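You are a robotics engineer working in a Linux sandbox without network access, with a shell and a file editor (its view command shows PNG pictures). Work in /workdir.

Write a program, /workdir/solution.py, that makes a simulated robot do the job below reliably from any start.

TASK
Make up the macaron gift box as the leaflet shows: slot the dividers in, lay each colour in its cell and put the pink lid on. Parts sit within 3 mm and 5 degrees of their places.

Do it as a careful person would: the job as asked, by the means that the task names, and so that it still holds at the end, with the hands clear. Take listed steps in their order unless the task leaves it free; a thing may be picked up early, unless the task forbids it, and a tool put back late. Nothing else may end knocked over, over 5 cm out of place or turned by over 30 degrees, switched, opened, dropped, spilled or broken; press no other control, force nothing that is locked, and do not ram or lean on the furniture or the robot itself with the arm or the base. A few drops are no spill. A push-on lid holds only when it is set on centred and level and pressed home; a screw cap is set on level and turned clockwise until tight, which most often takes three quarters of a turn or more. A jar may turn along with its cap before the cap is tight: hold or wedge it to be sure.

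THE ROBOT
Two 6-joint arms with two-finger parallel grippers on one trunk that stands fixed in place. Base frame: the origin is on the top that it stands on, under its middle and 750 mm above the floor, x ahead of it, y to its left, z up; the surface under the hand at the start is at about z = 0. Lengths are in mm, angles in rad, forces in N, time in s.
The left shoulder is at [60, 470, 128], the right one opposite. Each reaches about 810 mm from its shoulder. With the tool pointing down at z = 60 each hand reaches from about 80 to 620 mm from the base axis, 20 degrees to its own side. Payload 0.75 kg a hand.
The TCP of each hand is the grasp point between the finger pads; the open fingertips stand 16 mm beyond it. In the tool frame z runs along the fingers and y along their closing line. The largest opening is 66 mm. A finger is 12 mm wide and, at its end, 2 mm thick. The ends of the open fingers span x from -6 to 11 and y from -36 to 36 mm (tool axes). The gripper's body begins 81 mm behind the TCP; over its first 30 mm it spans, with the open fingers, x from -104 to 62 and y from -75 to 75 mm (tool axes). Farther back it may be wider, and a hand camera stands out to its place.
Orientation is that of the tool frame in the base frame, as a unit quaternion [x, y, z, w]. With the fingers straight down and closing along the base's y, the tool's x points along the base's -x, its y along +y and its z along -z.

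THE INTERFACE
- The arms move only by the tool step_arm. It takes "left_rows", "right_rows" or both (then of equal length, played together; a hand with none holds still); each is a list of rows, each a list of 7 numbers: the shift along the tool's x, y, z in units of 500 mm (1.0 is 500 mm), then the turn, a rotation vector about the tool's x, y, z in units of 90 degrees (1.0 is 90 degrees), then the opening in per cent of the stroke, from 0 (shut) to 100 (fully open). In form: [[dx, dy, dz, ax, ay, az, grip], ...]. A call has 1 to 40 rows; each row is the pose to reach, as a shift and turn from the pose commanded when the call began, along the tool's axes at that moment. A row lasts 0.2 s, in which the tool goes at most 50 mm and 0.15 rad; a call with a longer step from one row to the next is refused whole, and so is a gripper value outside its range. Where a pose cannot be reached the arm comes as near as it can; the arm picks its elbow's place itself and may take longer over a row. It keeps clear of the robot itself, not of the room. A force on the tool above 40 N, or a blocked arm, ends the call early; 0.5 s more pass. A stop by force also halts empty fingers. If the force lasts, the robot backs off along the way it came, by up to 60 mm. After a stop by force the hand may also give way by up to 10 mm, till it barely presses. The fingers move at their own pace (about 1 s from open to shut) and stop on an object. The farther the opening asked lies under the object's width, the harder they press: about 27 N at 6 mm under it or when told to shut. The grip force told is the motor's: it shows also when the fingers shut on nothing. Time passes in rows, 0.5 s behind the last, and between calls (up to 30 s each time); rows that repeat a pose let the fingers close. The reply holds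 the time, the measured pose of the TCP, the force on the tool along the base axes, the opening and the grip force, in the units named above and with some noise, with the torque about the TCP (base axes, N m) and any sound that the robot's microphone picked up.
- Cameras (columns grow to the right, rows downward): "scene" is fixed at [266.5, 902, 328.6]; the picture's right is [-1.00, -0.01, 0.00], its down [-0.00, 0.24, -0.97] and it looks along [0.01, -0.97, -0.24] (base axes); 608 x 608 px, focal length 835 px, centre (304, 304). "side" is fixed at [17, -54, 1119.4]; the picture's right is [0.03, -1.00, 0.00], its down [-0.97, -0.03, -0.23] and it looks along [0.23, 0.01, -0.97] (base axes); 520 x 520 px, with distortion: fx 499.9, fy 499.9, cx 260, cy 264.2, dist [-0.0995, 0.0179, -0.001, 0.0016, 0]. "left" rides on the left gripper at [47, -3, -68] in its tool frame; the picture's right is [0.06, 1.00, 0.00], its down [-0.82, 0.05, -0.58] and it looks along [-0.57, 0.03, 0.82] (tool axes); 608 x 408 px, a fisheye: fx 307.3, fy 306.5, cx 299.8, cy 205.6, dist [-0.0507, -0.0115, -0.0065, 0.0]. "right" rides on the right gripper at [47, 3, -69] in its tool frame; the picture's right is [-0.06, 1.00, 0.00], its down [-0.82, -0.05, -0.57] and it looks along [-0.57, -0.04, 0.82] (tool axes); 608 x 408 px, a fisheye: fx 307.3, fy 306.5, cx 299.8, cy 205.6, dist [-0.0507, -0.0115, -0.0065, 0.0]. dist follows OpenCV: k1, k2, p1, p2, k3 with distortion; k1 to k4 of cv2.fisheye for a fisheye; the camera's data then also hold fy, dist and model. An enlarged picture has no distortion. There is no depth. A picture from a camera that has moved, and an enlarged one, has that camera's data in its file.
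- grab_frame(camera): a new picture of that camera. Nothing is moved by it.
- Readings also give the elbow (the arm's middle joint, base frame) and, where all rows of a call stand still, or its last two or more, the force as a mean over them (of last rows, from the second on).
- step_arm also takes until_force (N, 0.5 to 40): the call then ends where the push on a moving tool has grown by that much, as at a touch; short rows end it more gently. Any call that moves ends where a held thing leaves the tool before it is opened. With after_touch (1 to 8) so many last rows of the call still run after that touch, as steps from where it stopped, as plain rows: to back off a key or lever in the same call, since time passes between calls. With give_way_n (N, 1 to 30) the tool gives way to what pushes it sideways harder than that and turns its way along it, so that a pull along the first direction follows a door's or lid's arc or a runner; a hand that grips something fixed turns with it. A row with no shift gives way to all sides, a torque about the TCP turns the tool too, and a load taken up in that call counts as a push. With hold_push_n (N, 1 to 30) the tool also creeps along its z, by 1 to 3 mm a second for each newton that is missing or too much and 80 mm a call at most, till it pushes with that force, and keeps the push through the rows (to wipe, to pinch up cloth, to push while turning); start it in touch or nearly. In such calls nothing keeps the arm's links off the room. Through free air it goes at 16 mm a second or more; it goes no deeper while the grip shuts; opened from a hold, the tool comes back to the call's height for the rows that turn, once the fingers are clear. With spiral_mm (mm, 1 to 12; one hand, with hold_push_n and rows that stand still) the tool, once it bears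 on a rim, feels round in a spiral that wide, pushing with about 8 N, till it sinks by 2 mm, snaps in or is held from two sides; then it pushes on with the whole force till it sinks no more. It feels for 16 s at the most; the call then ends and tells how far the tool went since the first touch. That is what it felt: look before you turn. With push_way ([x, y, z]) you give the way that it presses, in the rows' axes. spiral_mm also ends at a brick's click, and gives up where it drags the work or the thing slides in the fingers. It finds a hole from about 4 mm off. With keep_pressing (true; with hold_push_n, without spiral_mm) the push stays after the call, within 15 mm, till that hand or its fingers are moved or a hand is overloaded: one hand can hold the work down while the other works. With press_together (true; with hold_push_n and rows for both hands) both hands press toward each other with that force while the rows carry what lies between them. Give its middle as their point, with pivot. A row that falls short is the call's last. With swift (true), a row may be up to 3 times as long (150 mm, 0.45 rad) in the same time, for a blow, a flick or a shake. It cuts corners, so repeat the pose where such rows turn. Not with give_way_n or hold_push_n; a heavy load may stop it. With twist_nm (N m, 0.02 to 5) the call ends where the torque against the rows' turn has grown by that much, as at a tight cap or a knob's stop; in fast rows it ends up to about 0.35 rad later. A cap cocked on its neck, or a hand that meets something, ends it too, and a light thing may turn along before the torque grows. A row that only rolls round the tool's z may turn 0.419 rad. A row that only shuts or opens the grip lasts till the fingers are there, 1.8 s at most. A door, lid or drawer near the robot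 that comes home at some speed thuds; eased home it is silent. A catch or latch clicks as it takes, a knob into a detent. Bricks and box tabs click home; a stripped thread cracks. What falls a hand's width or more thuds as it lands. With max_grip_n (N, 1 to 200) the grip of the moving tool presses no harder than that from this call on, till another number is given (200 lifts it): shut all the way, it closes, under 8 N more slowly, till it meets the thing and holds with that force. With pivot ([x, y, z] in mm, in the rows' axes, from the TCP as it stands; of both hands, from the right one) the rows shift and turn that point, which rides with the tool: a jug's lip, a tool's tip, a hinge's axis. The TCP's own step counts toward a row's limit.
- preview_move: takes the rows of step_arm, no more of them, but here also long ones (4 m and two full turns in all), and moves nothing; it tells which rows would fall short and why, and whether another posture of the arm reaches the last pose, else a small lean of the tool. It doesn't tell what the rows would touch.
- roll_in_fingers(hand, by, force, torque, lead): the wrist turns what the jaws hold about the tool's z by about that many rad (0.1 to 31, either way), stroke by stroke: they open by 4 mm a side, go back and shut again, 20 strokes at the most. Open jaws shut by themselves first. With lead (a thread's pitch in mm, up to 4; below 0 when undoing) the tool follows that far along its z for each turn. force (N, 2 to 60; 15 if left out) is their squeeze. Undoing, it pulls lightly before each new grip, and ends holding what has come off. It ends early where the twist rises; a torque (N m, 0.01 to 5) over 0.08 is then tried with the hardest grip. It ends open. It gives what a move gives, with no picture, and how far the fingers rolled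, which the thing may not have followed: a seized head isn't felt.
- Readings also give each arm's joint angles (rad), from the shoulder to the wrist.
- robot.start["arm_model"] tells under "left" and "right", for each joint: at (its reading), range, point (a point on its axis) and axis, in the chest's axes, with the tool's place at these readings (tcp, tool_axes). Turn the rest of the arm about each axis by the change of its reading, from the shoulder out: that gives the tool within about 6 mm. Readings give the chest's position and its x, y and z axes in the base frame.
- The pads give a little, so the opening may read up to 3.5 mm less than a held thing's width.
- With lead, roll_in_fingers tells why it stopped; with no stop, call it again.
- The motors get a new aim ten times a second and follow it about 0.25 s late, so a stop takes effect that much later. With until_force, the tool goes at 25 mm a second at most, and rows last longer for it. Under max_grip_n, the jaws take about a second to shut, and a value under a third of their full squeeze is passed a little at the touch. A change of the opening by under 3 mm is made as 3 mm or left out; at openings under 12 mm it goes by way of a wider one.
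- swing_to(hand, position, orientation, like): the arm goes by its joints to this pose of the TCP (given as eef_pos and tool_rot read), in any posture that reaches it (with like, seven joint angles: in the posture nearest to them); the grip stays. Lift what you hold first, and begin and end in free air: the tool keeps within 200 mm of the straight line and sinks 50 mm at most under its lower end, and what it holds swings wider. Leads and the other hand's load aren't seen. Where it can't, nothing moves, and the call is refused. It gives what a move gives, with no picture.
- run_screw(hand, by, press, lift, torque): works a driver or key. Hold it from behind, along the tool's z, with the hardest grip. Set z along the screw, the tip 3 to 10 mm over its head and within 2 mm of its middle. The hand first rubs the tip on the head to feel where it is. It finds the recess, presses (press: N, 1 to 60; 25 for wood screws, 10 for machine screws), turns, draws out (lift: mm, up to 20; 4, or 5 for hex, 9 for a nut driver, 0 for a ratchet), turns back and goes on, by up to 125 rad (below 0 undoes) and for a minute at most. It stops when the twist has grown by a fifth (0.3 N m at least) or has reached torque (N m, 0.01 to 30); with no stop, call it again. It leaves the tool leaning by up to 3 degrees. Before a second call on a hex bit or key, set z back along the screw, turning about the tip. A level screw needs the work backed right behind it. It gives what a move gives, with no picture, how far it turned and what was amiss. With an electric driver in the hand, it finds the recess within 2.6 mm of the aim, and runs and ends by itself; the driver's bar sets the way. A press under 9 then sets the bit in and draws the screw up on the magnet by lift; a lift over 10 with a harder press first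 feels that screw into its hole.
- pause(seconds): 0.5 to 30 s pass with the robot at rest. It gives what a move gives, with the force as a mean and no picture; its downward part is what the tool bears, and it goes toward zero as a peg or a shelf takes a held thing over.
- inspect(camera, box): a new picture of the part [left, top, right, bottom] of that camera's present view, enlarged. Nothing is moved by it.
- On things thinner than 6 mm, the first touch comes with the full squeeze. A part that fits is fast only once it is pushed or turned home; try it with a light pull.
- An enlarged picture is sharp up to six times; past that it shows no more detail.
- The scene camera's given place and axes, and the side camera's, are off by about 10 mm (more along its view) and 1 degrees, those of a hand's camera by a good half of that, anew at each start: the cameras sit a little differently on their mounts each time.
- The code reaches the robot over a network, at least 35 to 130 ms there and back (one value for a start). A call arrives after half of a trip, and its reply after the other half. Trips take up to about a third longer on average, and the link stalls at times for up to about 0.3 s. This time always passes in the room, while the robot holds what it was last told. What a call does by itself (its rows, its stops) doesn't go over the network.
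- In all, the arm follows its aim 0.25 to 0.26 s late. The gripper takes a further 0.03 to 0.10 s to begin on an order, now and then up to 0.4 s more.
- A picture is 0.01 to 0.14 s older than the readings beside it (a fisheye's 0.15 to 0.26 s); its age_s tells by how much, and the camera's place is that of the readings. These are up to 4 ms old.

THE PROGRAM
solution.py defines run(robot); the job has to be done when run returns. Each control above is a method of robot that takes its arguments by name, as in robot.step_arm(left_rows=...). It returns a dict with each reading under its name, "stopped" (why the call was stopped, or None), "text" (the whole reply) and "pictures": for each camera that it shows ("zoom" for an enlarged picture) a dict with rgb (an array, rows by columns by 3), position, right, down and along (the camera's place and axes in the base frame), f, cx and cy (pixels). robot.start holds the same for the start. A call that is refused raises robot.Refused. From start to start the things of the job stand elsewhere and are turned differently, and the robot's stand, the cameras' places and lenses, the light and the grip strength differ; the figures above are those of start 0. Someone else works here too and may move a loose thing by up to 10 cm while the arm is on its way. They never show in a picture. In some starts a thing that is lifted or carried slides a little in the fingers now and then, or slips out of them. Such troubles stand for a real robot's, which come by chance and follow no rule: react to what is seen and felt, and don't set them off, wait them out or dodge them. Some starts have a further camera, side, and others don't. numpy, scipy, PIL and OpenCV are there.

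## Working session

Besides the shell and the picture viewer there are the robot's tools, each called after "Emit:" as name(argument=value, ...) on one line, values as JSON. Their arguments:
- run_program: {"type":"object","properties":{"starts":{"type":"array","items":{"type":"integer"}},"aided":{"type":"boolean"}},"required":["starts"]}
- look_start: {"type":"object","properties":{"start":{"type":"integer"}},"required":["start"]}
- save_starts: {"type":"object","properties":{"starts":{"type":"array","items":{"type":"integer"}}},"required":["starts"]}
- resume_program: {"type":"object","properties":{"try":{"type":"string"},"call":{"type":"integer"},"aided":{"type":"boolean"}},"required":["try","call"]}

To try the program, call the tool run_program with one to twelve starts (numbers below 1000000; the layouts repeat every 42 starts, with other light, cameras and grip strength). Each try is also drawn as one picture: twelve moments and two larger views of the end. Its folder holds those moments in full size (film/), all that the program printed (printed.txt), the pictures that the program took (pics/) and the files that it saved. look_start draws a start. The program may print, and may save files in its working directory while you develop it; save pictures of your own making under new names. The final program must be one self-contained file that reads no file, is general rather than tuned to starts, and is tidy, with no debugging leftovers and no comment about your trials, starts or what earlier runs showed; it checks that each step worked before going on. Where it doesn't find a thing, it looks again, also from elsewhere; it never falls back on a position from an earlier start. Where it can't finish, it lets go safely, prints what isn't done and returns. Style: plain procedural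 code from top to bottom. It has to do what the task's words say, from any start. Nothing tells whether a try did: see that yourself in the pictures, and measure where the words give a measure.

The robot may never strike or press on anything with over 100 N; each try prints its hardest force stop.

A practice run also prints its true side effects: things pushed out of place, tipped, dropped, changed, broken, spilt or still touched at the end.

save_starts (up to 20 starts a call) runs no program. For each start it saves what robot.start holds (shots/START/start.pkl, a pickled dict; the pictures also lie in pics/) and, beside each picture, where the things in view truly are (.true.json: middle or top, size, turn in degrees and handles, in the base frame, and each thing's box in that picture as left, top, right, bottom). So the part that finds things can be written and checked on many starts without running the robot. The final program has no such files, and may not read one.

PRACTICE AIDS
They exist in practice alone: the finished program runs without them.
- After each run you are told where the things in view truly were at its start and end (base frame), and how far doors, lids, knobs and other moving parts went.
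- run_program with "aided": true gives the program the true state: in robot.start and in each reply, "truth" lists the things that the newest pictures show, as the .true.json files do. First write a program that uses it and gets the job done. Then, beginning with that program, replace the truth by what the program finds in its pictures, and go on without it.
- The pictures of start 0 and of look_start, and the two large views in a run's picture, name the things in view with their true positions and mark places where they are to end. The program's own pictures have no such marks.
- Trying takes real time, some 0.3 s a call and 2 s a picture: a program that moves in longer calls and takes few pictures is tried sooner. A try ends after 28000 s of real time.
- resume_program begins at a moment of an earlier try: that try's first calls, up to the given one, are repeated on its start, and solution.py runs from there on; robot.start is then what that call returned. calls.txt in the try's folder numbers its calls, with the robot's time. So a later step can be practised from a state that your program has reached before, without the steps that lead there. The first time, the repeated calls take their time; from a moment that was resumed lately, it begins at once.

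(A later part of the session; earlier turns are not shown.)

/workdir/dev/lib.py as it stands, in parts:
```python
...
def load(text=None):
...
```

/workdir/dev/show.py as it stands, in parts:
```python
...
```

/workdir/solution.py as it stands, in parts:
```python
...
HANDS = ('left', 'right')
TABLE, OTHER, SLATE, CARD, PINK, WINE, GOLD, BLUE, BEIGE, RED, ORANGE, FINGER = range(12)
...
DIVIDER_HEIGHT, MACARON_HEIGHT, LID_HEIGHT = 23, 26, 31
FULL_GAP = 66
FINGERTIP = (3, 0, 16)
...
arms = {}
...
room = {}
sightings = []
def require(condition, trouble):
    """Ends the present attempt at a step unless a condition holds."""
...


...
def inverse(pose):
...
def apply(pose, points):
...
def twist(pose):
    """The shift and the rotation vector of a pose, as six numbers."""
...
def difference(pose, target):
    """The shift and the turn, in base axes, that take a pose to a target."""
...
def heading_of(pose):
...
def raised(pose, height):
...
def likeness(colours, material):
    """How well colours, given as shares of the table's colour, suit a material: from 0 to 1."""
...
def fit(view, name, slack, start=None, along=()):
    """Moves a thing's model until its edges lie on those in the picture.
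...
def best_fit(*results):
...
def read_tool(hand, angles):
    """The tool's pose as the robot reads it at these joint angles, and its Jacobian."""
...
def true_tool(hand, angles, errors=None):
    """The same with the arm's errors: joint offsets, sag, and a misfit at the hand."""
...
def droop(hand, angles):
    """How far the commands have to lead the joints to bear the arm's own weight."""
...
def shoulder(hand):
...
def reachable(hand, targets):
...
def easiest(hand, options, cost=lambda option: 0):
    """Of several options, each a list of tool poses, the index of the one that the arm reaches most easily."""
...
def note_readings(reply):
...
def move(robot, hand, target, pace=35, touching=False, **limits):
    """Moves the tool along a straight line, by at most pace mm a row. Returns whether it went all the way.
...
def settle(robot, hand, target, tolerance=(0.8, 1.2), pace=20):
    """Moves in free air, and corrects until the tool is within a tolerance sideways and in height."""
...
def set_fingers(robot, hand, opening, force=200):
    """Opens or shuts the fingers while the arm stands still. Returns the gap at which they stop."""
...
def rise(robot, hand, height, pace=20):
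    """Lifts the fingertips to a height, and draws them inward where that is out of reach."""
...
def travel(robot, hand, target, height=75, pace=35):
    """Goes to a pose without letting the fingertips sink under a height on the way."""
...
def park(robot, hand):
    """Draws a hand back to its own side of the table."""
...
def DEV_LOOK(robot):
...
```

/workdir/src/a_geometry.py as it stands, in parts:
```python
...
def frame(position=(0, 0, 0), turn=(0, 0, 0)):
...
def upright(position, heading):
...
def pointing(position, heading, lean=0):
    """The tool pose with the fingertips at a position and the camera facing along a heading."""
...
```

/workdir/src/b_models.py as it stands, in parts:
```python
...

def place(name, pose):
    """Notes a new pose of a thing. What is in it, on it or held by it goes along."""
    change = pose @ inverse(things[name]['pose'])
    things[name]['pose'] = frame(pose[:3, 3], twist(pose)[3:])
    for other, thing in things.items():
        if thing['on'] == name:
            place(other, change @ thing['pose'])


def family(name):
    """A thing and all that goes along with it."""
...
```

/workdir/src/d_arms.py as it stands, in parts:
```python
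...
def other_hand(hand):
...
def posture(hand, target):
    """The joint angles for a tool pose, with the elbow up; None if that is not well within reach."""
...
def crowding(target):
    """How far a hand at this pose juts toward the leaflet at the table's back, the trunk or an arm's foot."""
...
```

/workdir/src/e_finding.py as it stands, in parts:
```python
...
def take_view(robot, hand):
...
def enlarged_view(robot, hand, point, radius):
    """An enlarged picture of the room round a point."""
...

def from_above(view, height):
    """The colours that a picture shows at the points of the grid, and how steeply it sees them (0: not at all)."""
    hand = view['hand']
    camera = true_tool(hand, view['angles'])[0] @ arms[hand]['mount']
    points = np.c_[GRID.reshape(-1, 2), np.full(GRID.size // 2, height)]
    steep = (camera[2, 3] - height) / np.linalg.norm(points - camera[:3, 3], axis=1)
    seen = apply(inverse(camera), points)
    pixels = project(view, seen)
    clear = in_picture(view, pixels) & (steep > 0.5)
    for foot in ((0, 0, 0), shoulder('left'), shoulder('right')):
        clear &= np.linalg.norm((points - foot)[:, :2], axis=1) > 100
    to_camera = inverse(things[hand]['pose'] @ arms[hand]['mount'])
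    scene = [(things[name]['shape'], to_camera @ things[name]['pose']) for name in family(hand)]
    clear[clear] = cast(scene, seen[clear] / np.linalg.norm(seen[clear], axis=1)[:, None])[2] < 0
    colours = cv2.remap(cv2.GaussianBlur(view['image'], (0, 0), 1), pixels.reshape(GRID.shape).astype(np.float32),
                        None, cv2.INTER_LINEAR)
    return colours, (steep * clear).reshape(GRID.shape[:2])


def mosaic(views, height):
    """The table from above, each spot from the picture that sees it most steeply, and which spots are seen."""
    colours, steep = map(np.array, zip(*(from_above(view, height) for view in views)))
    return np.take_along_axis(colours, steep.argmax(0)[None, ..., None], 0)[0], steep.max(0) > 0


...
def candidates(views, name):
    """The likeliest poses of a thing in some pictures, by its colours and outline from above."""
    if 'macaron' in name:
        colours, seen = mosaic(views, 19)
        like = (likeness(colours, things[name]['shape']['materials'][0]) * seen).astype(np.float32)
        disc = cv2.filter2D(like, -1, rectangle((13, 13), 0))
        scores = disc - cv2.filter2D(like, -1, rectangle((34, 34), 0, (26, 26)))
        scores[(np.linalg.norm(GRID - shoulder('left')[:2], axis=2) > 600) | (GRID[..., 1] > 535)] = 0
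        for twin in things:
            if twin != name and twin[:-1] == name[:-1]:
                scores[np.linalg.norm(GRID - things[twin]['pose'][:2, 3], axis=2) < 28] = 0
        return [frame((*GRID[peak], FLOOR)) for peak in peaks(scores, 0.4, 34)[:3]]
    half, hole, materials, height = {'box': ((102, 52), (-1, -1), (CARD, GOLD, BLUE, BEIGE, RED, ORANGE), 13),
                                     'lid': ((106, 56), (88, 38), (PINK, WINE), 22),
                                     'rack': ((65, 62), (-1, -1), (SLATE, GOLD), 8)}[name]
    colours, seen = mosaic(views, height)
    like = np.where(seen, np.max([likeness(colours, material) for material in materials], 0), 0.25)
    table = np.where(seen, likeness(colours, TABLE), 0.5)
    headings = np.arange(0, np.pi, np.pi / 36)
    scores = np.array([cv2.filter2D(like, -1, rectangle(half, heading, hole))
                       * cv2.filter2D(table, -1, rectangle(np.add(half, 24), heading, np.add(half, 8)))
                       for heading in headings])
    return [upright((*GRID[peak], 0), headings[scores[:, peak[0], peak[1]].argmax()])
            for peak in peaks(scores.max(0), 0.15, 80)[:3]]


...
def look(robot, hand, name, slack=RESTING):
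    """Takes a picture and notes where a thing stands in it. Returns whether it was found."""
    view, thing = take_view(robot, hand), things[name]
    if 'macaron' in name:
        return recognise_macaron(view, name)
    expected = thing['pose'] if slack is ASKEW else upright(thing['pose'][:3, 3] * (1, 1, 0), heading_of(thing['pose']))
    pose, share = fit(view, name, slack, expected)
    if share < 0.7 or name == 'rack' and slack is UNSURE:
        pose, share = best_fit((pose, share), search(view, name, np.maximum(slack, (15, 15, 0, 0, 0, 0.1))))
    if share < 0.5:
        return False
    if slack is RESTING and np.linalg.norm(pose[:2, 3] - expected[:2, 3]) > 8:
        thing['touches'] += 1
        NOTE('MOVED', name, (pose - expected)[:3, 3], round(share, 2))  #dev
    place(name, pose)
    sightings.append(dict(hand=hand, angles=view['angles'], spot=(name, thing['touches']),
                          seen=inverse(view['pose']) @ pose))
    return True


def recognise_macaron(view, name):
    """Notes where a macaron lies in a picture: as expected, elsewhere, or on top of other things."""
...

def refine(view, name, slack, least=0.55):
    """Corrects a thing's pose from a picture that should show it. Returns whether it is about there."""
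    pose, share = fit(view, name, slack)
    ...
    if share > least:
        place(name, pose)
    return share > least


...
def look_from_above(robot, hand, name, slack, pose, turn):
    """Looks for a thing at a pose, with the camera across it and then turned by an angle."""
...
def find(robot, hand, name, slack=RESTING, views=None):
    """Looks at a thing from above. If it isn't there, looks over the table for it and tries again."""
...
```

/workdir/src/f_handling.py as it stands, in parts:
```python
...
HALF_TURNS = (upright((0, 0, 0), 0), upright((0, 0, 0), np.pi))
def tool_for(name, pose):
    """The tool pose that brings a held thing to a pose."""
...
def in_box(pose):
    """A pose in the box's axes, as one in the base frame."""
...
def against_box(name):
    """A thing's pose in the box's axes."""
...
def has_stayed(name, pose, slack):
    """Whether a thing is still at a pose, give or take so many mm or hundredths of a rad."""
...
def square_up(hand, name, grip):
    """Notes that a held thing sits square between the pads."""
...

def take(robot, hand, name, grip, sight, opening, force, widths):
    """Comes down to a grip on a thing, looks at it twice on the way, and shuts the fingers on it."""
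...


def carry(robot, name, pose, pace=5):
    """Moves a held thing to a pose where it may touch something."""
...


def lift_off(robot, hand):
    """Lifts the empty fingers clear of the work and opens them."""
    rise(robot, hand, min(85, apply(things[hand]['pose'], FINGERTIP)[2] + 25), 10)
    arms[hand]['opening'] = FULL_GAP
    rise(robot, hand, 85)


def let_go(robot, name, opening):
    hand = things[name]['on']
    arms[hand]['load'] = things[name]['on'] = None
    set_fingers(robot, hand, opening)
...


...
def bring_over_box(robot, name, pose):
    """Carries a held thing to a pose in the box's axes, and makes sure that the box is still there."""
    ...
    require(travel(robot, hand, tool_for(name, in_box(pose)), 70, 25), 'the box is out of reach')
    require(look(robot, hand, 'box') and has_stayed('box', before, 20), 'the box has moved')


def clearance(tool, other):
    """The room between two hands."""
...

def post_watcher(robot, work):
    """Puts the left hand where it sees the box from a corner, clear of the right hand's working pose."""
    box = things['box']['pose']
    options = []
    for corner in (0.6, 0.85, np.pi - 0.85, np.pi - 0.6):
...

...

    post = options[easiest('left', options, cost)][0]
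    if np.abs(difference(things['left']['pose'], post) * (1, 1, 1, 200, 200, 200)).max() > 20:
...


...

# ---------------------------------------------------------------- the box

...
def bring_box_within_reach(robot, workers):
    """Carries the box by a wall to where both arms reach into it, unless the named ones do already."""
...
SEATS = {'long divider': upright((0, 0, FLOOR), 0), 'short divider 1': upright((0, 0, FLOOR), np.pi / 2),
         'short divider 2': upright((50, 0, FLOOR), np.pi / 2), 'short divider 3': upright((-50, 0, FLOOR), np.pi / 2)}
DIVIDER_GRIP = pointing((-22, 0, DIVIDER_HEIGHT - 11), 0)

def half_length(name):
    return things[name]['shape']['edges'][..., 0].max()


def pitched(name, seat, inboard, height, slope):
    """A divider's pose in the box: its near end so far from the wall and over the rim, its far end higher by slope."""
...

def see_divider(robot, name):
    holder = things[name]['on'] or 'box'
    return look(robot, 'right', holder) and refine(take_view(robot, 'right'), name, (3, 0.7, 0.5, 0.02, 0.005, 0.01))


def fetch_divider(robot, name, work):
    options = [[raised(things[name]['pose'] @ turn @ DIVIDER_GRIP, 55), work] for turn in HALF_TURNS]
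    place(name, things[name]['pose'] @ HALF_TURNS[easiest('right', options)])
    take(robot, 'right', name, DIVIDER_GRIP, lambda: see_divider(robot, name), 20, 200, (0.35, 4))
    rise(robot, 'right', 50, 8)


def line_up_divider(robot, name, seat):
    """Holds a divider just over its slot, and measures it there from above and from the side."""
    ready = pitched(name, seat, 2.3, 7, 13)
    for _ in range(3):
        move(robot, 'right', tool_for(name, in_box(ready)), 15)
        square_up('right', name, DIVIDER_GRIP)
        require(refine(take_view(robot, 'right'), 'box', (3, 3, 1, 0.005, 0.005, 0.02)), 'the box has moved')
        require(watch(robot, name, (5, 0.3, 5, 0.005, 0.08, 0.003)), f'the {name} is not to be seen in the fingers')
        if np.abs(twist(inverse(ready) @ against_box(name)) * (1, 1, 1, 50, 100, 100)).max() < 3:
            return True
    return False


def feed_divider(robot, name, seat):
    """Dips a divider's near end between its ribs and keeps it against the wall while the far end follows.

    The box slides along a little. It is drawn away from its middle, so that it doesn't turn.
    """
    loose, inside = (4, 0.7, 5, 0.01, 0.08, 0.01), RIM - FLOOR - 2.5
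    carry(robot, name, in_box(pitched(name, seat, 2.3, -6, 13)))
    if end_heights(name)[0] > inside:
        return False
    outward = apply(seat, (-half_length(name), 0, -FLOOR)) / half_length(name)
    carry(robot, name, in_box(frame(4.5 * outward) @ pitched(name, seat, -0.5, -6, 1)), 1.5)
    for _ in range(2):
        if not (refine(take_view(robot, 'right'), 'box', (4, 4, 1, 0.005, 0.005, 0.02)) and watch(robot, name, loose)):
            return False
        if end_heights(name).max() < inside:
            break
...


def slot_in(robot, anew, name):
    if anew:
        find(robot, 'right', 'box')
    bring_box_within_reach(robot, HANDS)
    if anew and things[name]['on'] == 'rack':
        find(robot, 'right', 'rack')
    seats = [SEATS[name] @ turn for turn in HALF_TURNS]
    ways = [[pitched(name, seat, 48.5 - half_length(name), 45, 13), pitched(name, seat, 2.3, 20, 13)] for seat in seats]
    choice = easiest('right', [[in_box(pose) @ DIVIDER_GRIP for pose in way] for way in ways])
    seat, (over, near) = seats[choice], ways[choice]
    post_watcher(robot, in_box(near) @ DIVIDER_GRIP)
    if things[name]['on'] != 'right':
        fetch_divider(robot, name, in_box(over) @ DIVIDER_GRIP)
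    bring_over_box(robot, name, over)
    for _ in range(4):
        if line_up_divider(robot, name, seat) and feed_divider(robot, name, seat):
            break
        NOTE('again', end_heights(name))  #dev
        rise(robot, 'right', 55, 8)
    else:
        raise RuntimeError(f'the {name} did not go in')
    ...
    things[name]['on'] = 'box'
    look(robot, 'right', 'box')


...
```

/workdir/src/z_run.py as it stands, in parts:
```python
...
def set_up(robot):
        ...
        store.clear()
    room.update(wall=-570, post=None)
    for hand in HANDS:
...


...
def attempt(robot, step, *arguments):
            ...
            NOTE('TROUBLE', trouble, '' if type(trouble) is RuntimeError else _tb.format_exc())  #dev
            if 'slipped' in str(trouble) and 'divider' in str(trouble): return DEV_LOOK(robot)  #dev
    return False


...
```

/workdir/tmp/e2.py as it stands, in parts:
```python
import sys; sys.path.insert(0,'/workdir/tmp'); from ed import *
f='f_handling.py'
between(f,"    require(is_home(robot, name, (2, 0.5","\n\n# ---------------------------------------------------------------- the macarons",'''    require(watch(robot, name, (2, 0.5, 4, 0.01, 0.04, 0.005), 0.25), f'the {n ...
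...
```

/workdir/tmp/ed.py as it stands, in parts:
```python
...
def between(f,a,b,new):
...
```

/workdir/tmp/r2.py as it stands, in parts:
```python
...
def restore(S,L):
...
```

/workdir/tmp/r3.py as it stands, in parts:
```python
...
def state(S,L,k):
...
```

```bash
cd /workdir && cat > tmp/t2.py <<'EOF'
import sys; sys.path.insert(0,'/workdir/tmp'); from r3 import *
L=log('021_start21'); S=restore(load(),L); S.NOTE=lambda *a:None
G=lambda x,h:S.frame((x,0,11.5),(-np.pi/2,0,0))@S.pointing((0,0,-2),h)
def show(a): return 'none'.ljust(24) if a is None else ' '.join('%5.2f'%v for v in a[2:])+' '
for pk in ('left','right'):
  rc=S.other_hand(pk)
  for x,y,z,hd,roll in ((300,0,100,0,0),(300,-120,100,0,0),(300,-120,100,0,10),(300,-120,100,0,20),(300,-120,100,.3,10),(300,-120,100,-.3,10),(240,-120,100,0,10),(240,-120,100,0,20)):
      P=S.upright((x,y,z),hd+(np.pi if pk=='right' else 0))@S.frame(turn=(np.radians(45+roll*(1 if pk=='left' else -1)),0,0))
      t=[P@G(30,0),P@G(30,np.pi)]; r=[P@T@S.DIVIDER_GRIP for T in S.HALF_TURNS]
      print(pk,x,y,z,hd,roll,'|',*[show(S.posture(pk,q))+'%3d'%S.crowding(q) for q in t],'|',*[show(S.posture(rc,q))+'%3d'%S.crowding(q) for q in r])
EOF
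python3 tmp/t2.py
```

```text
left 300 0 100 0 0 |  1.68  0.79  0.64  0.30   0  1.70  0.79  0.64 -2.85   0 |  1.87  0.85  0.57  0.32   0  1.78  0.86  0.64 -2.88   0
left 300 -120 100 0 0 |  1.14  0.52  0.72  0.70   0  1.16  0.53  0.71 -2.45   0 |  2.22  0.99  0.69 -0.00   0 none                      0
left 300 -120 100 0 10 |  0.88  0.28  0.97  0.93   0  0.91  0.29  0.97 -2.21   0 |  2.32  1.37  0.74 -0.42   0  2.21  1.33  0.80  2.73   0
left 300 -120 100 0 20 | none                      0 none                      0 |  2.40  1.67  0.88 -0.76   0  2.28  1.60  0.93  2.42   0
left 300 -120 100 0.3 10 |  1.05  0.06  0.82  1.34   0  1.06  0.07  0.81 -1.79   0 |  2.14  1.15  1.04 -0.47   0  2.00  1.13  1.08  2.70   0
left 300 -120 100 -0.3 10 | none                      0  0.58  0.41  1.24 -2.49   0 |  2.42  1.73  0.38 -0.45   0  2.36  1.62  0.49  2.71   0
left 240 -120 100 0 10 |  1.10  0.25  0.85  1.01   0  1.12  0.25  0.84 -2.13   0 |  2.47  1.48  0.62 -0.42   0  2.38  1.43  0.71  2.70   0
left 240 -120 100 0 20 |  0.80  0.11  1.16  1.14   0  0.82  0.12  1.15 -2.00   0 |  2.56  1.84  0.79 -0.84   0  2.46  1.74  0.86  2.34   0
right 300 0 100 0 0 |  1.85  0.85  0.53 -2.78   0  1.83  0.82  0.54  0.38   0 |  1.78  0.82  0.63 -2.89   0  1.88  0.83  0.55  0.29   0
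right 300 -120 100 0 0 | none                      0  2.20  0.99  0.64  0.04   0 |  1.28  0.57  0.67 -2.50   0  1.39  0.55  0.59  0.69   0
right 300 -120 100 0 10 |  2.32  1.43  0.68  2.73   0  2.30  1.40  0.69 -0.39   0 |  1.05  0.31  0.92 -2.24   0  1.18  0.27  0.84  0.96   0
right 300 -120 100 0 20 |  2.40  1.74  0.83  2.38   0  2.38  1.72  0.83 -0.74   0 |  0.71  0.15  1.23 -2.09   0  0.89  0.12  1.14  1.10   0
right 300 -120 100 0.3 10 |  2.17  1.19  1.00  2.67   0  2.15  1.18  0.99 -0.45   0 |  1.18  0.06  0.77 -1.79   0  1.21 -0.01  0.75  1.47   0
right 300 -120 100 -0.3 10 |  2.39  1.83  0.33  2.64   0  2.38  1.76  0.34 -0.44   0 |  0.79  0.43  1.17 -2.55   0  1.05  0.44  1.04  0.58   0
right 240 -120 100 0 10 |  2.46  1.56  0.56  2.71   0  2.44  1.52  0.56 -0.41   0 |  1.24  0.26  0.81 -2.15   0  1.32  0.21  0.75  1.08   0
right 240 -120 100 0 20 |  2.55  1.93  0.74  2.29   0  2.54  1.90  0.73 -0.83   0 |  0.96  0.12  1.10 -2.01   0  1.07  0.08  1.04  1.21   0
```

```bash
cd /workdir && cat > tmp/e3.py <<'EOF'
import sys; sys.path.insert(0,'/workdir/tmp'); from ed import *
f='e_finding.py'
sub(f,'''def from_above(view, height):
    """The colours that a picture shows at the points of the grid, and how steeply it sees them (0: not at all)."""''',
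'''def from_above(view, height, masks):
    """The colours that a picture shows at the points of the grid, and how steeply it sees them.

    The steepness is 0 where a point is not seen, or is hidden by the hand or by one of the masking things.
    """''')
sub(f,'''for name in family(hand)]
''','''for name in family(hand)]
    scene += [(things[name]['shape'], inverse(camera) @ things[name]['pose']) for name in masks]
''')
sub(f,'def mosaic(views, height):','def mosaic(views, height, masks=()):')
sub(f,'from_above(view, height) for','from_above(view, height, masks) for')
between(f,"    half, hole, materials, height = {'box'","    headings = np.arange(0, np.pi, np.pi / 36)",
'''    if 'divider' in name:
        half, hole = (half_length(name), 10), (-1, -1)
        colours, seen = mosaic(views, 14, [other for other in SEATS if other != name])
        like = likeness(colours, GOLD)
        ground = 1 - like
    else:
        half, hole, materials, height = {'box': ((102, 52), (-1, -1), (CARD, GOLD, BLUE, BEIGE, RED, ORANGE), 13),
                                         'lid': ((106, 56), (88, 38), (PINK, WINE), 22),
                                         'rack': ((65, 62), (-1, -1), (SLATE, GOLD), 8)}[name]
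        colours, seen = mosaic(views, height)
        like = np.max([likeness(colours, material) for material in materials], 0)
        ground = likeness(colours, TABLE)
    like, ground = np.where(seen, like, 0.25), np.where(seen, ground, 0.5)
''')
sub(f,'cv2.filter2D(table, -1,','cv2.filter2D(ground, -1,')
sub(f,'''        return recognise_macaron(view, name)
''','''        return recognise_macaron(view, name)
    if 'divider' in name:
        return recognise_divider(view, name)
''')
sub(f,'''def refine(view, name''','''def recognise_divider(view, name):
    """Notes how a fallen divider lies in a picture: flat, leaning or on its edge, on the table or on things."""
    slack, camera = (10, 10, 10, 0.3, 0.2, 0.2), view['pose'][:3, 3]
    pose, share = fit(view, name, slack)
    for spot in candidates([view], name)[:2]:
        for height in (5, 28) if share < 0.85 else ():
            middle = camera + (raised(spot, 14)[:3, 3] - camera) * (camera[2] - height) / (camera[2] - 14)
            for roll in (0.6, 1.57, 2.5, -0.6, -1.57, -2.5):
                start = upright(middle, heading_of(spot)) @ frame(turn=(roll, 0, 0)) @ frame((0, 0, -DIVIDER_HEIGHT / 2))
                pose, share = best_fit((pose, share), fit(view, name, slack, start))
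    NOTE('recognise', name, round(share, 2), apply(pose, (0, 0, 11.5)), pose[2, :3], np.degrees(heading_of(pose)).round())  #dev
    if share > 0.55:
        place(name, pose)
    return share > 0.55


def refine(view, name''')

f='f_handling.py'
between(f,'def take(robot','def carry(robot','''def drawn_back(tool, distance):
    return tool @ frame((0, 0, -distance))


def approach(robot, hand, name, grip, sight, opening):
    """Brings the open fingers up to a grip on a thing, and looks at it twice on the way. Returns the tool's goal."""
    for distance, gap, way, slack in ((55, FULL_GAP, travel, 25), (20, opening, move, 8)):
        arms[hand]['opening'], before = gap, things[name]['pose']
        require(way(robot, hand, drawn_back(before @ grip, distance)), f'the {name} is out of reach')
        require(sight() and has_stayed(name, before, slack), f'the {name} is no longer where it was')
    return things[name]['pose'] @ grip


def grasp(robot, hand, name, grip, force, widths):
    """Shuts the fingers on a thing, and makes sure by their gap that they hold it."""
    thing, opening = things[name], arms[hand]['opening']
    gap = set_fingers(robot, hand, 0, force)
    NOTE('take', name, gap, twist(inverse(things[hand]['pose']) @ thing['pose'] @ grip)[:3])  #dev
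    if not widths[0] < gap < widths[1]:
        set_fingers(robot, hand, opening)
        raise RuntimeError(f'the fingers missed the {name}')
    thing.update(on=hand, width=gap, taken_at=thing['pose'] @ grip, touches=thing['touches'] + 1)
    arms[hand]['load'] = name
    square_up(hand, name, grip)


def take(robot, hand, name, grip, sight, opening, force, widths):
    target = approach(robot, hand, name, grip, sight, opening)
    move(robot, hand, target, 8, touching=True)
    require(abs((inverse(target) @ things[hand]['pose'])[2, 3]) < 5, f'the fingers did not get down to the {name}')
    settle(robot, hand, target, (1.2, 1), 8)
    grasp(robot, hand, name, grip, force, widths)


''')
between(f,'def lift_off(','def let_go(','''def lift_off(robot, hand):
    """Draws the empty fingers clear of the work and opens them."""
    height = apply(things[hand]['pose'], FINGERTIP)[2]
    if height < 120 and not move(robot, hand, drawn_back(things[hand]['pose'], 25), 10):
        rise(robot, hand, height + 25, 10)
    arms[hand]['opening'] = FULL_GAP
    rise(robot, hand, 85)


''')
between(f,'def post_watcher(','    options = []','''def post_watcher(robot, hand, work):
    """Puts the other hand where it sees the box from a corner, clear of a hand's working pose."""
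    box, watcher = things['box']['pose'], other_hand(hand)
''')
between(f,"    post = options[easiest('left'",'# ---------------------------------------------------------------- the box','''    post = options[easiest(watcher, options, cost)][0]
    if np.abs(difference(things[watcher]['pose'], post) * (1, 1, 1, 200, 200, 200)).max() > 20:
        if clearance(things[hand]['pose'], post) < 150:
            park(robot, hand)
        travel(robot, watcher, post, 100)
    room.update(watcher=watcher, post=None)


def watch(robot, name, slack, least=0.55):
    """Lets the watching camera measure where a thing is against the box. Returns whether it saw both.

    The box tells where that camera truly is, which is kept for its next pictures from the same post.
    """
    watcher, unsure = room['watcher'], (12, 12, 12, 0.03, 0.03, 0.04)
    if room['post'] is not None:
        place(watcher, room['post'])
        unsure = (5, 5, 1, 0.005, 0.005, 0.03)
    view = enlarged_view(robot, watcher, apply(things['box']['pose'], (0, 0, 25)), 130)
    box, share = fit(view, 'box', unsure, along=[name])
    NOTE('watch box', round(share, 2), difference(things['box']['pose'], box) * (1, 1, 1, 57.3, 57.3, 57.3))  #dev
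    if share < 0.55:
        return False
    change = things['box']['pose'] @ inverse(box)
    room['post'] = change @ things[watcher]['pose']
    place(watcher, room['post'])
    return refine(dict(view, pose=change @ view['pose']), name, slack, least)


''')
sub(f,'''def half_length(name):
    return things[name]['shape']['edges'][..., 0].max()


''','')
sub('b_models.py','''def place(name, pose):''','''def half_length(name):
    return things[name]['shape']['edges'][..., 0].max()


def place(name, pose):''')
between(f,'def see_divider(','def feed_divider(','''def see_divider(robot, name):
    return look(robot, 'right', 'rack') and refine(take_view(robot, 'right'), name, (3, 0.7, 0.5, 0.02, 0.005, 0.01))


def fetch_divider(robot, name, work):
    options = [[raised(things[name]['pose'] @ turn @ DIVIDER_GRIP, 55), work] for turn in HALF_TURNS]
    place(name, things[name]['pose'] @ HALF_TURNS[easiest('right', options)])
    take(robot, 'right', name, DIVIDER_GRIP, lambda: see_divider(robot, name), 20, 200, (0.35, 4))
    rise(robot, 'right', 50, 8)


def finger_space(name, tool, opening):
    """How far the open fingers and the hand at a pose are from the table and from all things but one."""
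    edges = things['left finger 1']['shape']['edges']
    points = np.linspace(edges[:, 0], edges[:, 1], 20).reshape(-1, 3) + (0, opening / 2, 0)
    points = np.r_[points, [(-104, 75, -81), (62, 75, -81)]]
    points = apply(tool, np.r_[points, points * (1, -1, 1)])
    gaps = [points[:, 2].min()]
    for other in set(things) - set(family('left') + family('right') + [name]):
        planes = things[other]['shape']['planes']
        gaps.append((planes[..., :3] @ apply(inverse(things[other]['pose']), points).T + planes[..., 3:]).max(1).min())
    return min(gaps)


def edge_grips(name):
    """Grips across a divider's two long edges, each far enough from its middle to leave room for the other hand."""
    return [turn @ frame((side * along, 0, DIVIDER_HEIGHT / 2), (-np.pi / 2, 0, 0)) @ pointing((0, 0, -4), heading)
            for along in np.arange(26, half_length(name) - 5, 8) for side in (-1, 1)
            for heading in (0, np.pi) for turn in HALF_TURNS]


def pick_up_divider(robot, name):
    """Finds a fallen divider and takes it: by its faces if it stands, else by its edges."""
    hands = sorted(HANDS, key=lambda hand: np.linalg.norm(things[name]['pose'][:3, 3] - shoulder(hand)))
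    find(robot, hands[0], name)
    require(look_from_above(robot, hands[0], name, None, things[name]['pose'], 0.9), f'the {name} is not to be seen')
    pose = things[name]['pose']
    grips = [(turn @ DIVIDER_GRIP, 12) for turn in HALF_TURNS] + [(grip, 31) for grip in edge_grips(name)]
    grips = [(grip, opening) for grip, opening in grips if (pose @ grip)[2, 2] < -0.6]
    for hand in hands:
        options = [[drawn_back(pose @ grip, 55), pose @ grip] for grip, _ in grips]
        spaces = {id(option): finger_space(name, drawn_back(option[1], 6), opening) for option, (_, opening) in zip(options, grips)}
        NOTE('spaces', np.array(list(spaces.values())))  #dev
        if any(reachable(hand, option) for option in options):
            break
    grip, opening = grips[easiest(hand, options, lambda option: 10 * max(0, 2.5 - spaces[id(option)]) + np.linalg.norm(option[1][:3, 3] - pose[:3, 3]) / 20)]
    park(robot, other_hand(hand))

    def sight():
        return refine(take_view(robot, hand), name, (4, 4, 4, 0.03, 0.03, 0.03), 0.4)

    if opening == 12:
        place(name, pose @ grip @ inverse(DIVIDER_GRIP))
        take(robot, hand, name, DIVIDER_GRIP, sight, opening, 200, (0.35, 4))
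    else:
        target = approach(robot, hand, name, grip, sight, opening)
        settle(robot, hand, drawn_back(target, 9), pace=8)
        move(robot, hand, target, 3, touching=True)
        grasp(robot, hand, name, grip, 8, (19, 26))
    move(robot, hand, drawn_back(things[hand]['pose'], 20), 5, touching=True)
    rise(robot, hand, 75, 10)


def hand_over(robot, name):
    """Tilts a divider that is held by its edges toward the other hand, which takes it by its faces."""
    giver, thing = things[name]['on'], things[name]
    taker, spot = other_hand(giver), thing['taken_at']
    require(refine(take_view(robot, giver), name, (3, 3, 3, 0.08, 0.08, 0.03), 0.3), f'the {name} is not to be seen in the fingers')
    within = inverse(thing['pose']) @ things[giver]['pose']
    if within[0, 3] < 0:
        place(name, thing['pose'] @ HALF_TURNS[1])
    lean = np.sign(within[0, 3] * within[1, 3]) * np.pi / 4
    poses = [upright((300, y, 95), heading + turn) @ frame(turn=(lean, 0, 0))
             for y in (-130, -60, 0) for heading in (0.2, 0, -0.2) for turn in (0, np.pi)]
    poses = [pose for pose in poses if pose[1, 2] * shoulder(taker)[1] > 0 and reachable(giver, [tool_for(name, pose)])]
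    options = [[drawn_back(pose @ DIVIDER_GRIP, 55), pose @ DIVIDER_GRIP] for pose in poses]
    pose = poses[easiest(taker, options, lambda option: option[1][1, 3] / 40)]
    park(robot, taker)
    require(travel(robot, giver, tool_for(name, pose), 85, 20), f'the {giver} hand does not reach the other')
    take(robot, taker, name, DIVIDER_GRIP, lambda: refine(take_view(robot, taker), name, (6, 6, 6, 0.03, 0.03, 0.05), 0.4),
         14, 200, (0.35, 4))
    arms[giver]['load'] = None
    thing['taken_at'] = upright(apply(spot, FINGERTIP), heading_of(spot)) @ frame((0, 0, 3)) @ DIVIDER_GRIP
    set_fingers(robot, giver, 36)
    lift_off(robot, giver)
    park(robot, giver)


def line_up_divider(robot, name, seat):
    """Holds a divider just over its slot, and measures it there from above and from the side."""
    hand, ready = things[name]['on'], pitched(name, seat, 2.3, 7, 13)
    for _ in range(3):
        move(robot, hand, tool_for(name, in_box(ready)), 15)
        square_up(hand, name, DIVIDER_GRIP)
        require(refine(take_view(robot, hand), 'box', (3, 3, 1, 0.005, 0.005, 0.02)), 'the box has moved')
        require(watch(robot, name, (5, 0.3, 5, 0.005, 0.08, 0.003)), f'the {name} is not to be seen in the fingers')
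        if np.abs(twist(inverse(ready) @ against_box(name)) * (1, 1, 1, 50, 100, 100)).max() < 3:
            return True
    return False


''')
sub(f,'''        if not (refine(take_view(robot, 'right'), 'box', (4, 4, 1, 0.005, 0.005, 0.02)) and watch(robot, name, loose)):
''','''        view = take_view(robot, things[name]['on'])
        if not (refine(view, 'box', (4, 4, 1, 0.005, 0.005, 0.02)) and watch(robot, name, loose)):
''')
between(f,'def slot_in(','    bring_over_box(robot, name, over)','''def slot_in(robot, anew, name):
    if things[name]['on'] is None:
        pick_up_divider(robot, name)
    if things[name]['on'] in HANDS and things[name]['width'] > 10:
        hand_over(robot, name)
    hand = 'left' if things[name]['on'] == 'left' else 'right'
    if anew:
        find(robot, hand, 'box')
    bring_box_within_reach(robot, HANDS)
    if anew and things[name]['on'] == 'rack':
        find(robot, 'right', 'rack')
    seats = [SEATS[name] @ turn for turn in HALF_TURNS]
    ways = [[pitched(name, seat, 48.5 - half_length(name), 45, 13), pitched(name, seat, 2.3, 20, 13)] for seat in seats]
    choice = easiest(hand, [[in_box(pose) @ DIVIDER_GRIP for pose in way] for way in ways])
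    seat, (over, near) = seats[choice], ways[choice]
    post_watcher(robot, hand, in_box(near) @ DIVIDER_GRIP)
    if things[name]['on'] == 'rack':
        fetch_divider(robot, name, in_box(over) @ DIVIDER_GRIP)
''')
sub(f,"        rise(robot, 'right', 55, 8)\n","        rise(robot, hand, 55, 8)\n")
sub(f,"    look(robot, 'right', 'box')\n","    look(robot, hand, 'box')\n")
sub(f,"    post_watcher(robot, work)\n","    post_watcher(robot, 'right', work)\n")
sub('z_run.py',"room.update(wall=-570, post=None)","room.update(wall=-570, watcher='left', post=None)")
sub('z_run.py',"""            if 'slipped' in str(trouble) and 'divider' in str(trouble): return DEV_LOOK(robot)  #dev
""","")
EOF
python3 tmp/e3.py
cat > dev/hook.py <<'EOF'

# ---- development harness
import pickle as _pk, time as _time, copy as _copy, traceback as _tb
np.set_printoptions(precision=2, suppress=True, linewidth=200)
_LOG = dict(calls=[], notes=[], fits=[], errs=[], snaps=[])
_CFG = dict(resume=None, first=None, last=None, drop=None, tries=7, anew=True)
def NOTE(*a):
    s = '[%d] ' % len(_LOG['calls']) + ' '.join(str(x) for x in a); _LOG['notes'].append(s)
def ERR(hand, goal, touching, distance):
    a = arms[hand]; _LOG['errs'].append((len(_LOG['calls']), hand, distance, difference(things[hand]['pose'], true_tool(hand, goal)[0]), goal - a['angles'], touching))
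def TRACE(view, name, samples, scores, r, share, change):
    _LOG['fits'].append((len(_LOG['calls']), name, dict(pixels=samples['pixels'].astype(np.float32), normals=samples['normals'].astype(np.float32)), scores.astype(np.float16), r.astype(np.float16), share, change))
def _snap():
    return dict(arms={h: dict(a, balks=list(a['balks'])) for h, a in arms.items()}, room=dict(room), n=len(sightings),
                things={n: {k: v for k, v in t.items() if k != 'shape'} for n, t in things.items()})
_DROP = {}
def _practice_drop(k):
    """Opens the fingers on purpose somewhere along a carry."""
    hand = 'left' if 'left_rows' in k else 'right'; name = arms[hand]['load']; cfg = _CFG['drop']
    if not name or not cfg or not any(w in name for w in cfg['names']): return False
    if name not in _DROP: _DROP[name] = _RNG.uniform(*cfg['range']) if _RNG.random() < cfg.get('p', 1) else np.inf
    rows = np.array(k[hand + '_rows']); path = np.cumsum(np.linalg.norm(np.diff(np.r_[[np.zeros(3)], rows[:, :3] * 500], axis=0), axis=1))
    if path[-1] < _DROP[name]: _DROP[name] -= path[-1]; return False
    i = int(np.searchsorted(path, _DROP[name])); _DROP[name] = np.inf
    rows = np.r_[rows, rows[-1:], rows[-1:]][:i + 3]; rows[i:, 6] = min(100, (things[name]['width'] + 7) / .66)
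    k[hand + '_rows'] = rows.tolist(); NOTE('PRACTICE DROP', name); return True
class _Proxy:
    def __init__(s, robot, start): s._r = robot; s.start = start; s.Refused = robot.Refused; _LOG['start'] = start
    def __getattr__(s, n):
        def call(**k):
            _LOG['snaps'].append(_snap())
            drop = n == 'step_arm' and _practice_drop(k)
            try: r = getattr(s._r, n)(**k)
            except Exception as e:
                _LOG['calls'].append((n, k, {'refused': str(e)}, {})); raise
            if drop:
                hand = 'left' if 'left_rows' in k else 'right'; note_readings(r); r = dict(r, stopped='the held thing left the tool')
                _FAKE.append((hand, twist(inverse(read_tool(hand, arms[hand]['command'])[0] @ frame(np.array(k[hand + '_rows'][-1][:3]) * 500, np.array(k[hand + '_rows'][-1][3:6]) * np.pi / 2)) @ read_tool(hand, arms[hand]['angles'] + .5 * droop(hand, arms[hand]['angles']))[0])))
                row = (_FAKE[-1][1] / np.repeat((500, np.pi / 2), 3)).tolist() + [k[hand + '_rows'][-1][6]]
                r = dict(s._r.step_arm(**{hand + '_rows': [row]}), stopped='the held thing left the tool'); _LOG['extra'] = _LOG.get('extra', []) + [len(_LOG['calls']) + 1]
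            _LOG['calls'].append((n, k, r, {a: (t['pose'].copy(), t['on']) for a, t in things.items()})); return r
        return call
_FAKE = []
_run, _set_up, _attempt = run, set_up, attempt
def set_up(robot):
    _set_up(robot)
    if _CFG['resume']:
        L, k = _OLD, _CFG['resume'][1]
        if 'snaps' in L:
            S = L['snaps'][k]; arms.update(S['arms']); room.update(S['room']); sightings.extend(L['sightings'][:S['n']])
            for n, t in S['things'].items(): things[n].update(t)
        else:
            arms.update(L['arms']); room['wall'] = -600
            for n, (p, on) in L['things'].items(): things[n].update(pose=p, on=on, touches=9)
_STATE = dict(on=None, off=False)
def attempt(robot, step, *a):
    label = a[0] if a else step.__name__
    if step is leave: return _attempt(robot, step, *a)
    if _STATE['off']: return True
    if _CFG['first'] and not _STATE['on']:
        if label != _CFG['first']: return True
        _STATE['on'] = True; real = step
        step = lambda robot, anew, *a: real(robot, anew or _CFG['anew'], *a)
    count = [0]; inner = step
    def limited(robot, anew, *a):
        count[0] += 1
        if count[0] > _CFG['tries']: raise KeyboardInterrupt
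        return inner(robot, anew, *a)
    try: done = _attempt(robot, limited, *a)
    except KeyboardInterrupt: done = False
    if label == _CFG['last']: _STATE['off'] = True
    return done
def run(robot):
    global _OLD, _RNG
    t0 = _time.process_time(); start = robot.start
    if _CFG['resume']: _OLD = _pk.load(open('/workdir/runs/%s/log.pkl' % _CFG['resume'][0], 'rb')); start = _OLD['start']
    _RNG = np.random.default_rng(int(abs(start['left_eef_pos'][0] * 1000 + start['right_eef_pos'][1] * 10)) + _CFG.get('seed', 0))
    try: _run(_Proxy(robot, start))
    except Exception: NOTE(_tb.format_exc()); print('CRASH', _tb.format_exc()[-600:])
    NOTE('cpu', round(_time.process_time() - t0)); _LOG['arms'] = arms; _LOG['sightings'] = sightings; _LOG['snaps'].append(_snap())
    _LOG['things'] = {a: (t['pose'].copy(), t['on']) for a, t in things.items()}
    _pk.dump(_LOG, open('log.pkl', 'wb'))
    open('notes.txt', 'w').write('\n'.join(_LOG['notes']) + '\n')
EOF
cat > dev/build.sh <<'EOF'
#!/bin/bash
# build.sh final | build.sh ["resume=('run',k), first='short divider 2', ..."]
cd /workdir
if [ "$1" = final ]; then cat src/*.py | grep -v '#dev$' > solution.py; else cat src/*.py dev/hook.py > solution.py; echo "_CFG.update($1)" >> solution.py; fi
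python3 -m py_compile solution.py && wc -l solution.py
EOF
cat > tmp/t3.py <<'EOF'
import sys; sys.path.insert(0,'/workdir/tmp'); from r3 import *
L=log('021_start21'); S=restore(load(),L); v=state(S,L,149); n='short divider 2'
print(S.things[n]['on']); t=time.time(); print([ (p[:3,3],np.degrees(S.heading_of(p))) for p in S.candidates([v],n)]); S.recognise_divider(v,n); print(time.time()-t, np.array([t[5] for t in S.traces]))
EOF
python3 tmp/t3.py; tail -3 runs/021_start21/calls.txt; dev/build.sh "resume=('021_start21',155), first='short divider 2', last='short divider 2', tries=2"
```

```text
None
[(array([280., -76.,   0.]), np.float64(95.0)), (array([280.,   4.,   0.]), np.float64(90.0)), (array([172.,   8.,   0.]), np.float64(0.0))]
recognise short divider 2 0.98 [278.39 -81.47  14.82] [0.29 0.94 0.15] 91.0
10.154101371765137 [0.98 0.92 0.94 0.78 0.8  0.79 0.98 0.95 0.95 0.78 0.81 0.77]
153 310.2 s step_arm
154 311.5 s step_arm
155 316.7 s step_arm
1789 solution.py
```

Emit:
resume_program(try="021_start21", call=155)

```text
start 21: the program ran to its end; ended at 465 s after 78 calls; force stops 0; side effects: none; picture: runs/022_start21/film.png
truly, at the start (base frame, mm): gift box middle [320.0, -66.0, 13.0], turned -115.0 degrees; long divider middle [317.0, -327.0, 20.0], turned -75.0 degrees; short divider middle [224.0, -353.0, 20.0], turned -75.0 degrees; short divider middle [255.0, -344.0, 20.0], turned -75.0 degrees; short divider middle [286.0, -336.0, 20.0], turned -75.0 degrees; red macaron middle [374.0, 283.0, 17.0], turned -116.0 degrees; orange macaron middle [409.0, 185.0, 17.0], turned -79.0 degrees; blue macaron middle [340.0, 380.0, 17.0], turned -42.0 degrees; beige macaron middle [277.0, 248.0, 17.0], turned -5.0 degrees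; blue macaron middle [343.0, 217.0, 17.0], turned -105.0 degrees; beige macaron middle [406.0, 348.0, 17.0], turned -68.0 degrees; red macaron middle [440.0, 251.0, 17.0], turned -31.0 degrees; orange macaron middle [309.0, 314.0, 17.0], turned 6.0 degrees; gift box lid middle [555.0, -395.0, 26.0], turned -38.0 degrees; square tray middle [374.0, 283.0, 6.0], turned -116.0 degrees; black macaron middle [472.0, 317.0, 17.0], turned -116.0 degrees
truly, at the end (base frame, mm): gift box middle [224.0, 18.0, 13.0], turned -178.0 degrees; long divider middle [224.0, 18.0, 16.0], turned 2.0 degrees; short divider middle [226.0, -352.0, 20.0], turned -75.0 degrees; short divider middle [274.0, 19.0, 16.0], turned -88.0 degrees; short divider middle [224.0, 18.0, 16.0], turned -88.0 degrees; red macaron middle [374.0, 283.0, 17.0], turned -116.0 degrees; orange macaron middle [409.0, 185.0, 17.0], turned -79.0 degrees; blue macaron middle [340.0, 380.0, 17.0], turned -42.0 degrees; beige macaron middle [277.0, 248.0, 17.0], turned -5.0 degrees; blue macaron middle [343.0, 217.0, 17.0], turned -105.0 degrees; beige macaron middle [406.0, 348.0, 17.0], turned -68.0 degrees; red macaron middle [440.0, 251.0, 17.0], turned -31.0 degrees; orange macaron middle [309.0, 314.0, 17.0], turned 6.0 degrees; gift box lid middle [555.0, -395.0, 26.0], turned -38.0 degrees; divider rack middle [273.0, -339.0, 8.0], turned -75.0 degrees; square tray middle [374.0, 283.0, 6.0], turned -116.0 degrees
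The gift box is made up.
```

```bash
cd /workdir && cut -c1-220 runs/022_start21/notes.txt; python3 dev/show.py 022_start21 1 50 4 400
```

```text
[2] recognise short divider 2 0.97 [278.17 -81.35  15.11] [ 0.31  0.95 -0.03] 92.0
[4] recognise short divider 2 0.9 [279.5 -81.6  12.5] [ 0.3   0.95 -0.01] 91.0
[4] spaces [4.9  4.9  7.66 7.66 2.47 2.47 2.03 2.03 0.05 0.05 1.62 1.62]
[7] refine right short divider 2 0.77 [ 1.14  2.61 -0.71 -0.57 -0.26 -0.12]
[9] refine right short divider 2 0.8 [ 0.42 -0.49  0.86 -0.63 -0.6  -0.79]
[16] take short divider 2 22.5 [ 1.72  0.32 -0.2 ]
[19] refine right short divider 2 0.81 [ 0.71  0.37  0.6  -0.41 -1.3   0.02]
[24] refine left short divider 2 0.99 [ 2.73 -1.13 -1.92  0.46  0.13  0.61]
[26] refine left short divider 2 0.98 [ 0.03 -0.16  0.73  0.57 -0.2  -0.06]
[35] take short divider 2 0.8 [0.22 0.08 1.14]
[48] refine left box 0.93 [ 0.02  0.02 -0.09  0.01  0.11  0.09]
[49] watch box 0.99 [ 3.74 -1.3  -2.93 -0.15 -0.15 -0.18]
[49] refine right short divider 2 0.96 [-0.16  0.08 -0.12  0.05 -1.02 -0.02]
[50] carry [-0.33  1.28 -1.02 -0.05  0.15  0.22] 0.8
[51] carry [ 3.86 -0.33  3.85 -0.01 -0.92 -0.27] 0.8
[52] refine left box 0.96 [3.18 4.03 0.19 0.25 0.07 1.09]
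[53] watch box 0.98 [ 0.    0.21  0.1  -0.2  -0.05  0.11]
[53] refine right short divider 2 0.94 [ 0.1  -0.12  0.26  0.02 -0.06  0.07]
[54] carry [ 4.36  0.22  5.29  0.28 -1.03 -0.03] 0.8
[55] refine left box 0.96 [ 0.08 -0.24  0.17  0.06  0.02  0.25]
[56] watch box 0.98 [-0.19  0.63 -0.03 -0.06 -0.02 -0.2 ]
[56] refine right short divider 2 0.97 [ 0.06 -0.09 -0.11 -0.12 -0.2   0.01]
[57] carry [ 2.92 -0.64  4.63  0.01 -0.97 -0.11] 0.8
[57] again [19.81 21.45]
[60] refine left box 0.93 [-0.38  0.99  0.09 -0.15 -0.01  0.11]
[61] watch box 0.98 [-0.48 -0.06  0.52  0.21  0.06  0.22]
[61] refine right short divider 2 0.96 [ 0.13  0.05  0.3   0.01 -0.43 -0.03]
[62] carry [ 1.07  0.32  0.43  0.04 -0.36 -0.02] 0.8
[63] carry [-0.61 -0.41 -0.65 -0.15 -0.11  0.4 ] 0.8
[64] refine left box 0.97 [3.99 5.32 0.03 0.04 0.06 0.68]
[65] watch box 0.98 [-0.1   0.05  0.17 -0.01 -0.02  0.07]
[65] refine right short divider 2 0.76 [ 0.13 -0.05  0.08 -0.04 -0.55  0.03]
[66] carry [ 1.1   1.22  1.45  0.04 -0.27 -0.01] 0.8
[67] watch box 0.98 [ 1.21 -0.5   0.16  0.06 -0.04 -0.  ]
[67] refine right short divider 2 0.36 [-0.   -0.01 -1.6   0.    0.15 -0.  ]
[72] watch box 0.98 [-0.28  0.22  0.09 -0.03  0.04  0.04]
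[72] refine right short divider 2 0.63 [-1.47 -0.09  0.14  0.05 -0.01  0.02]
[72] left at [-1.62 -1.4 ]
[78] cpu 25
24 panels
```

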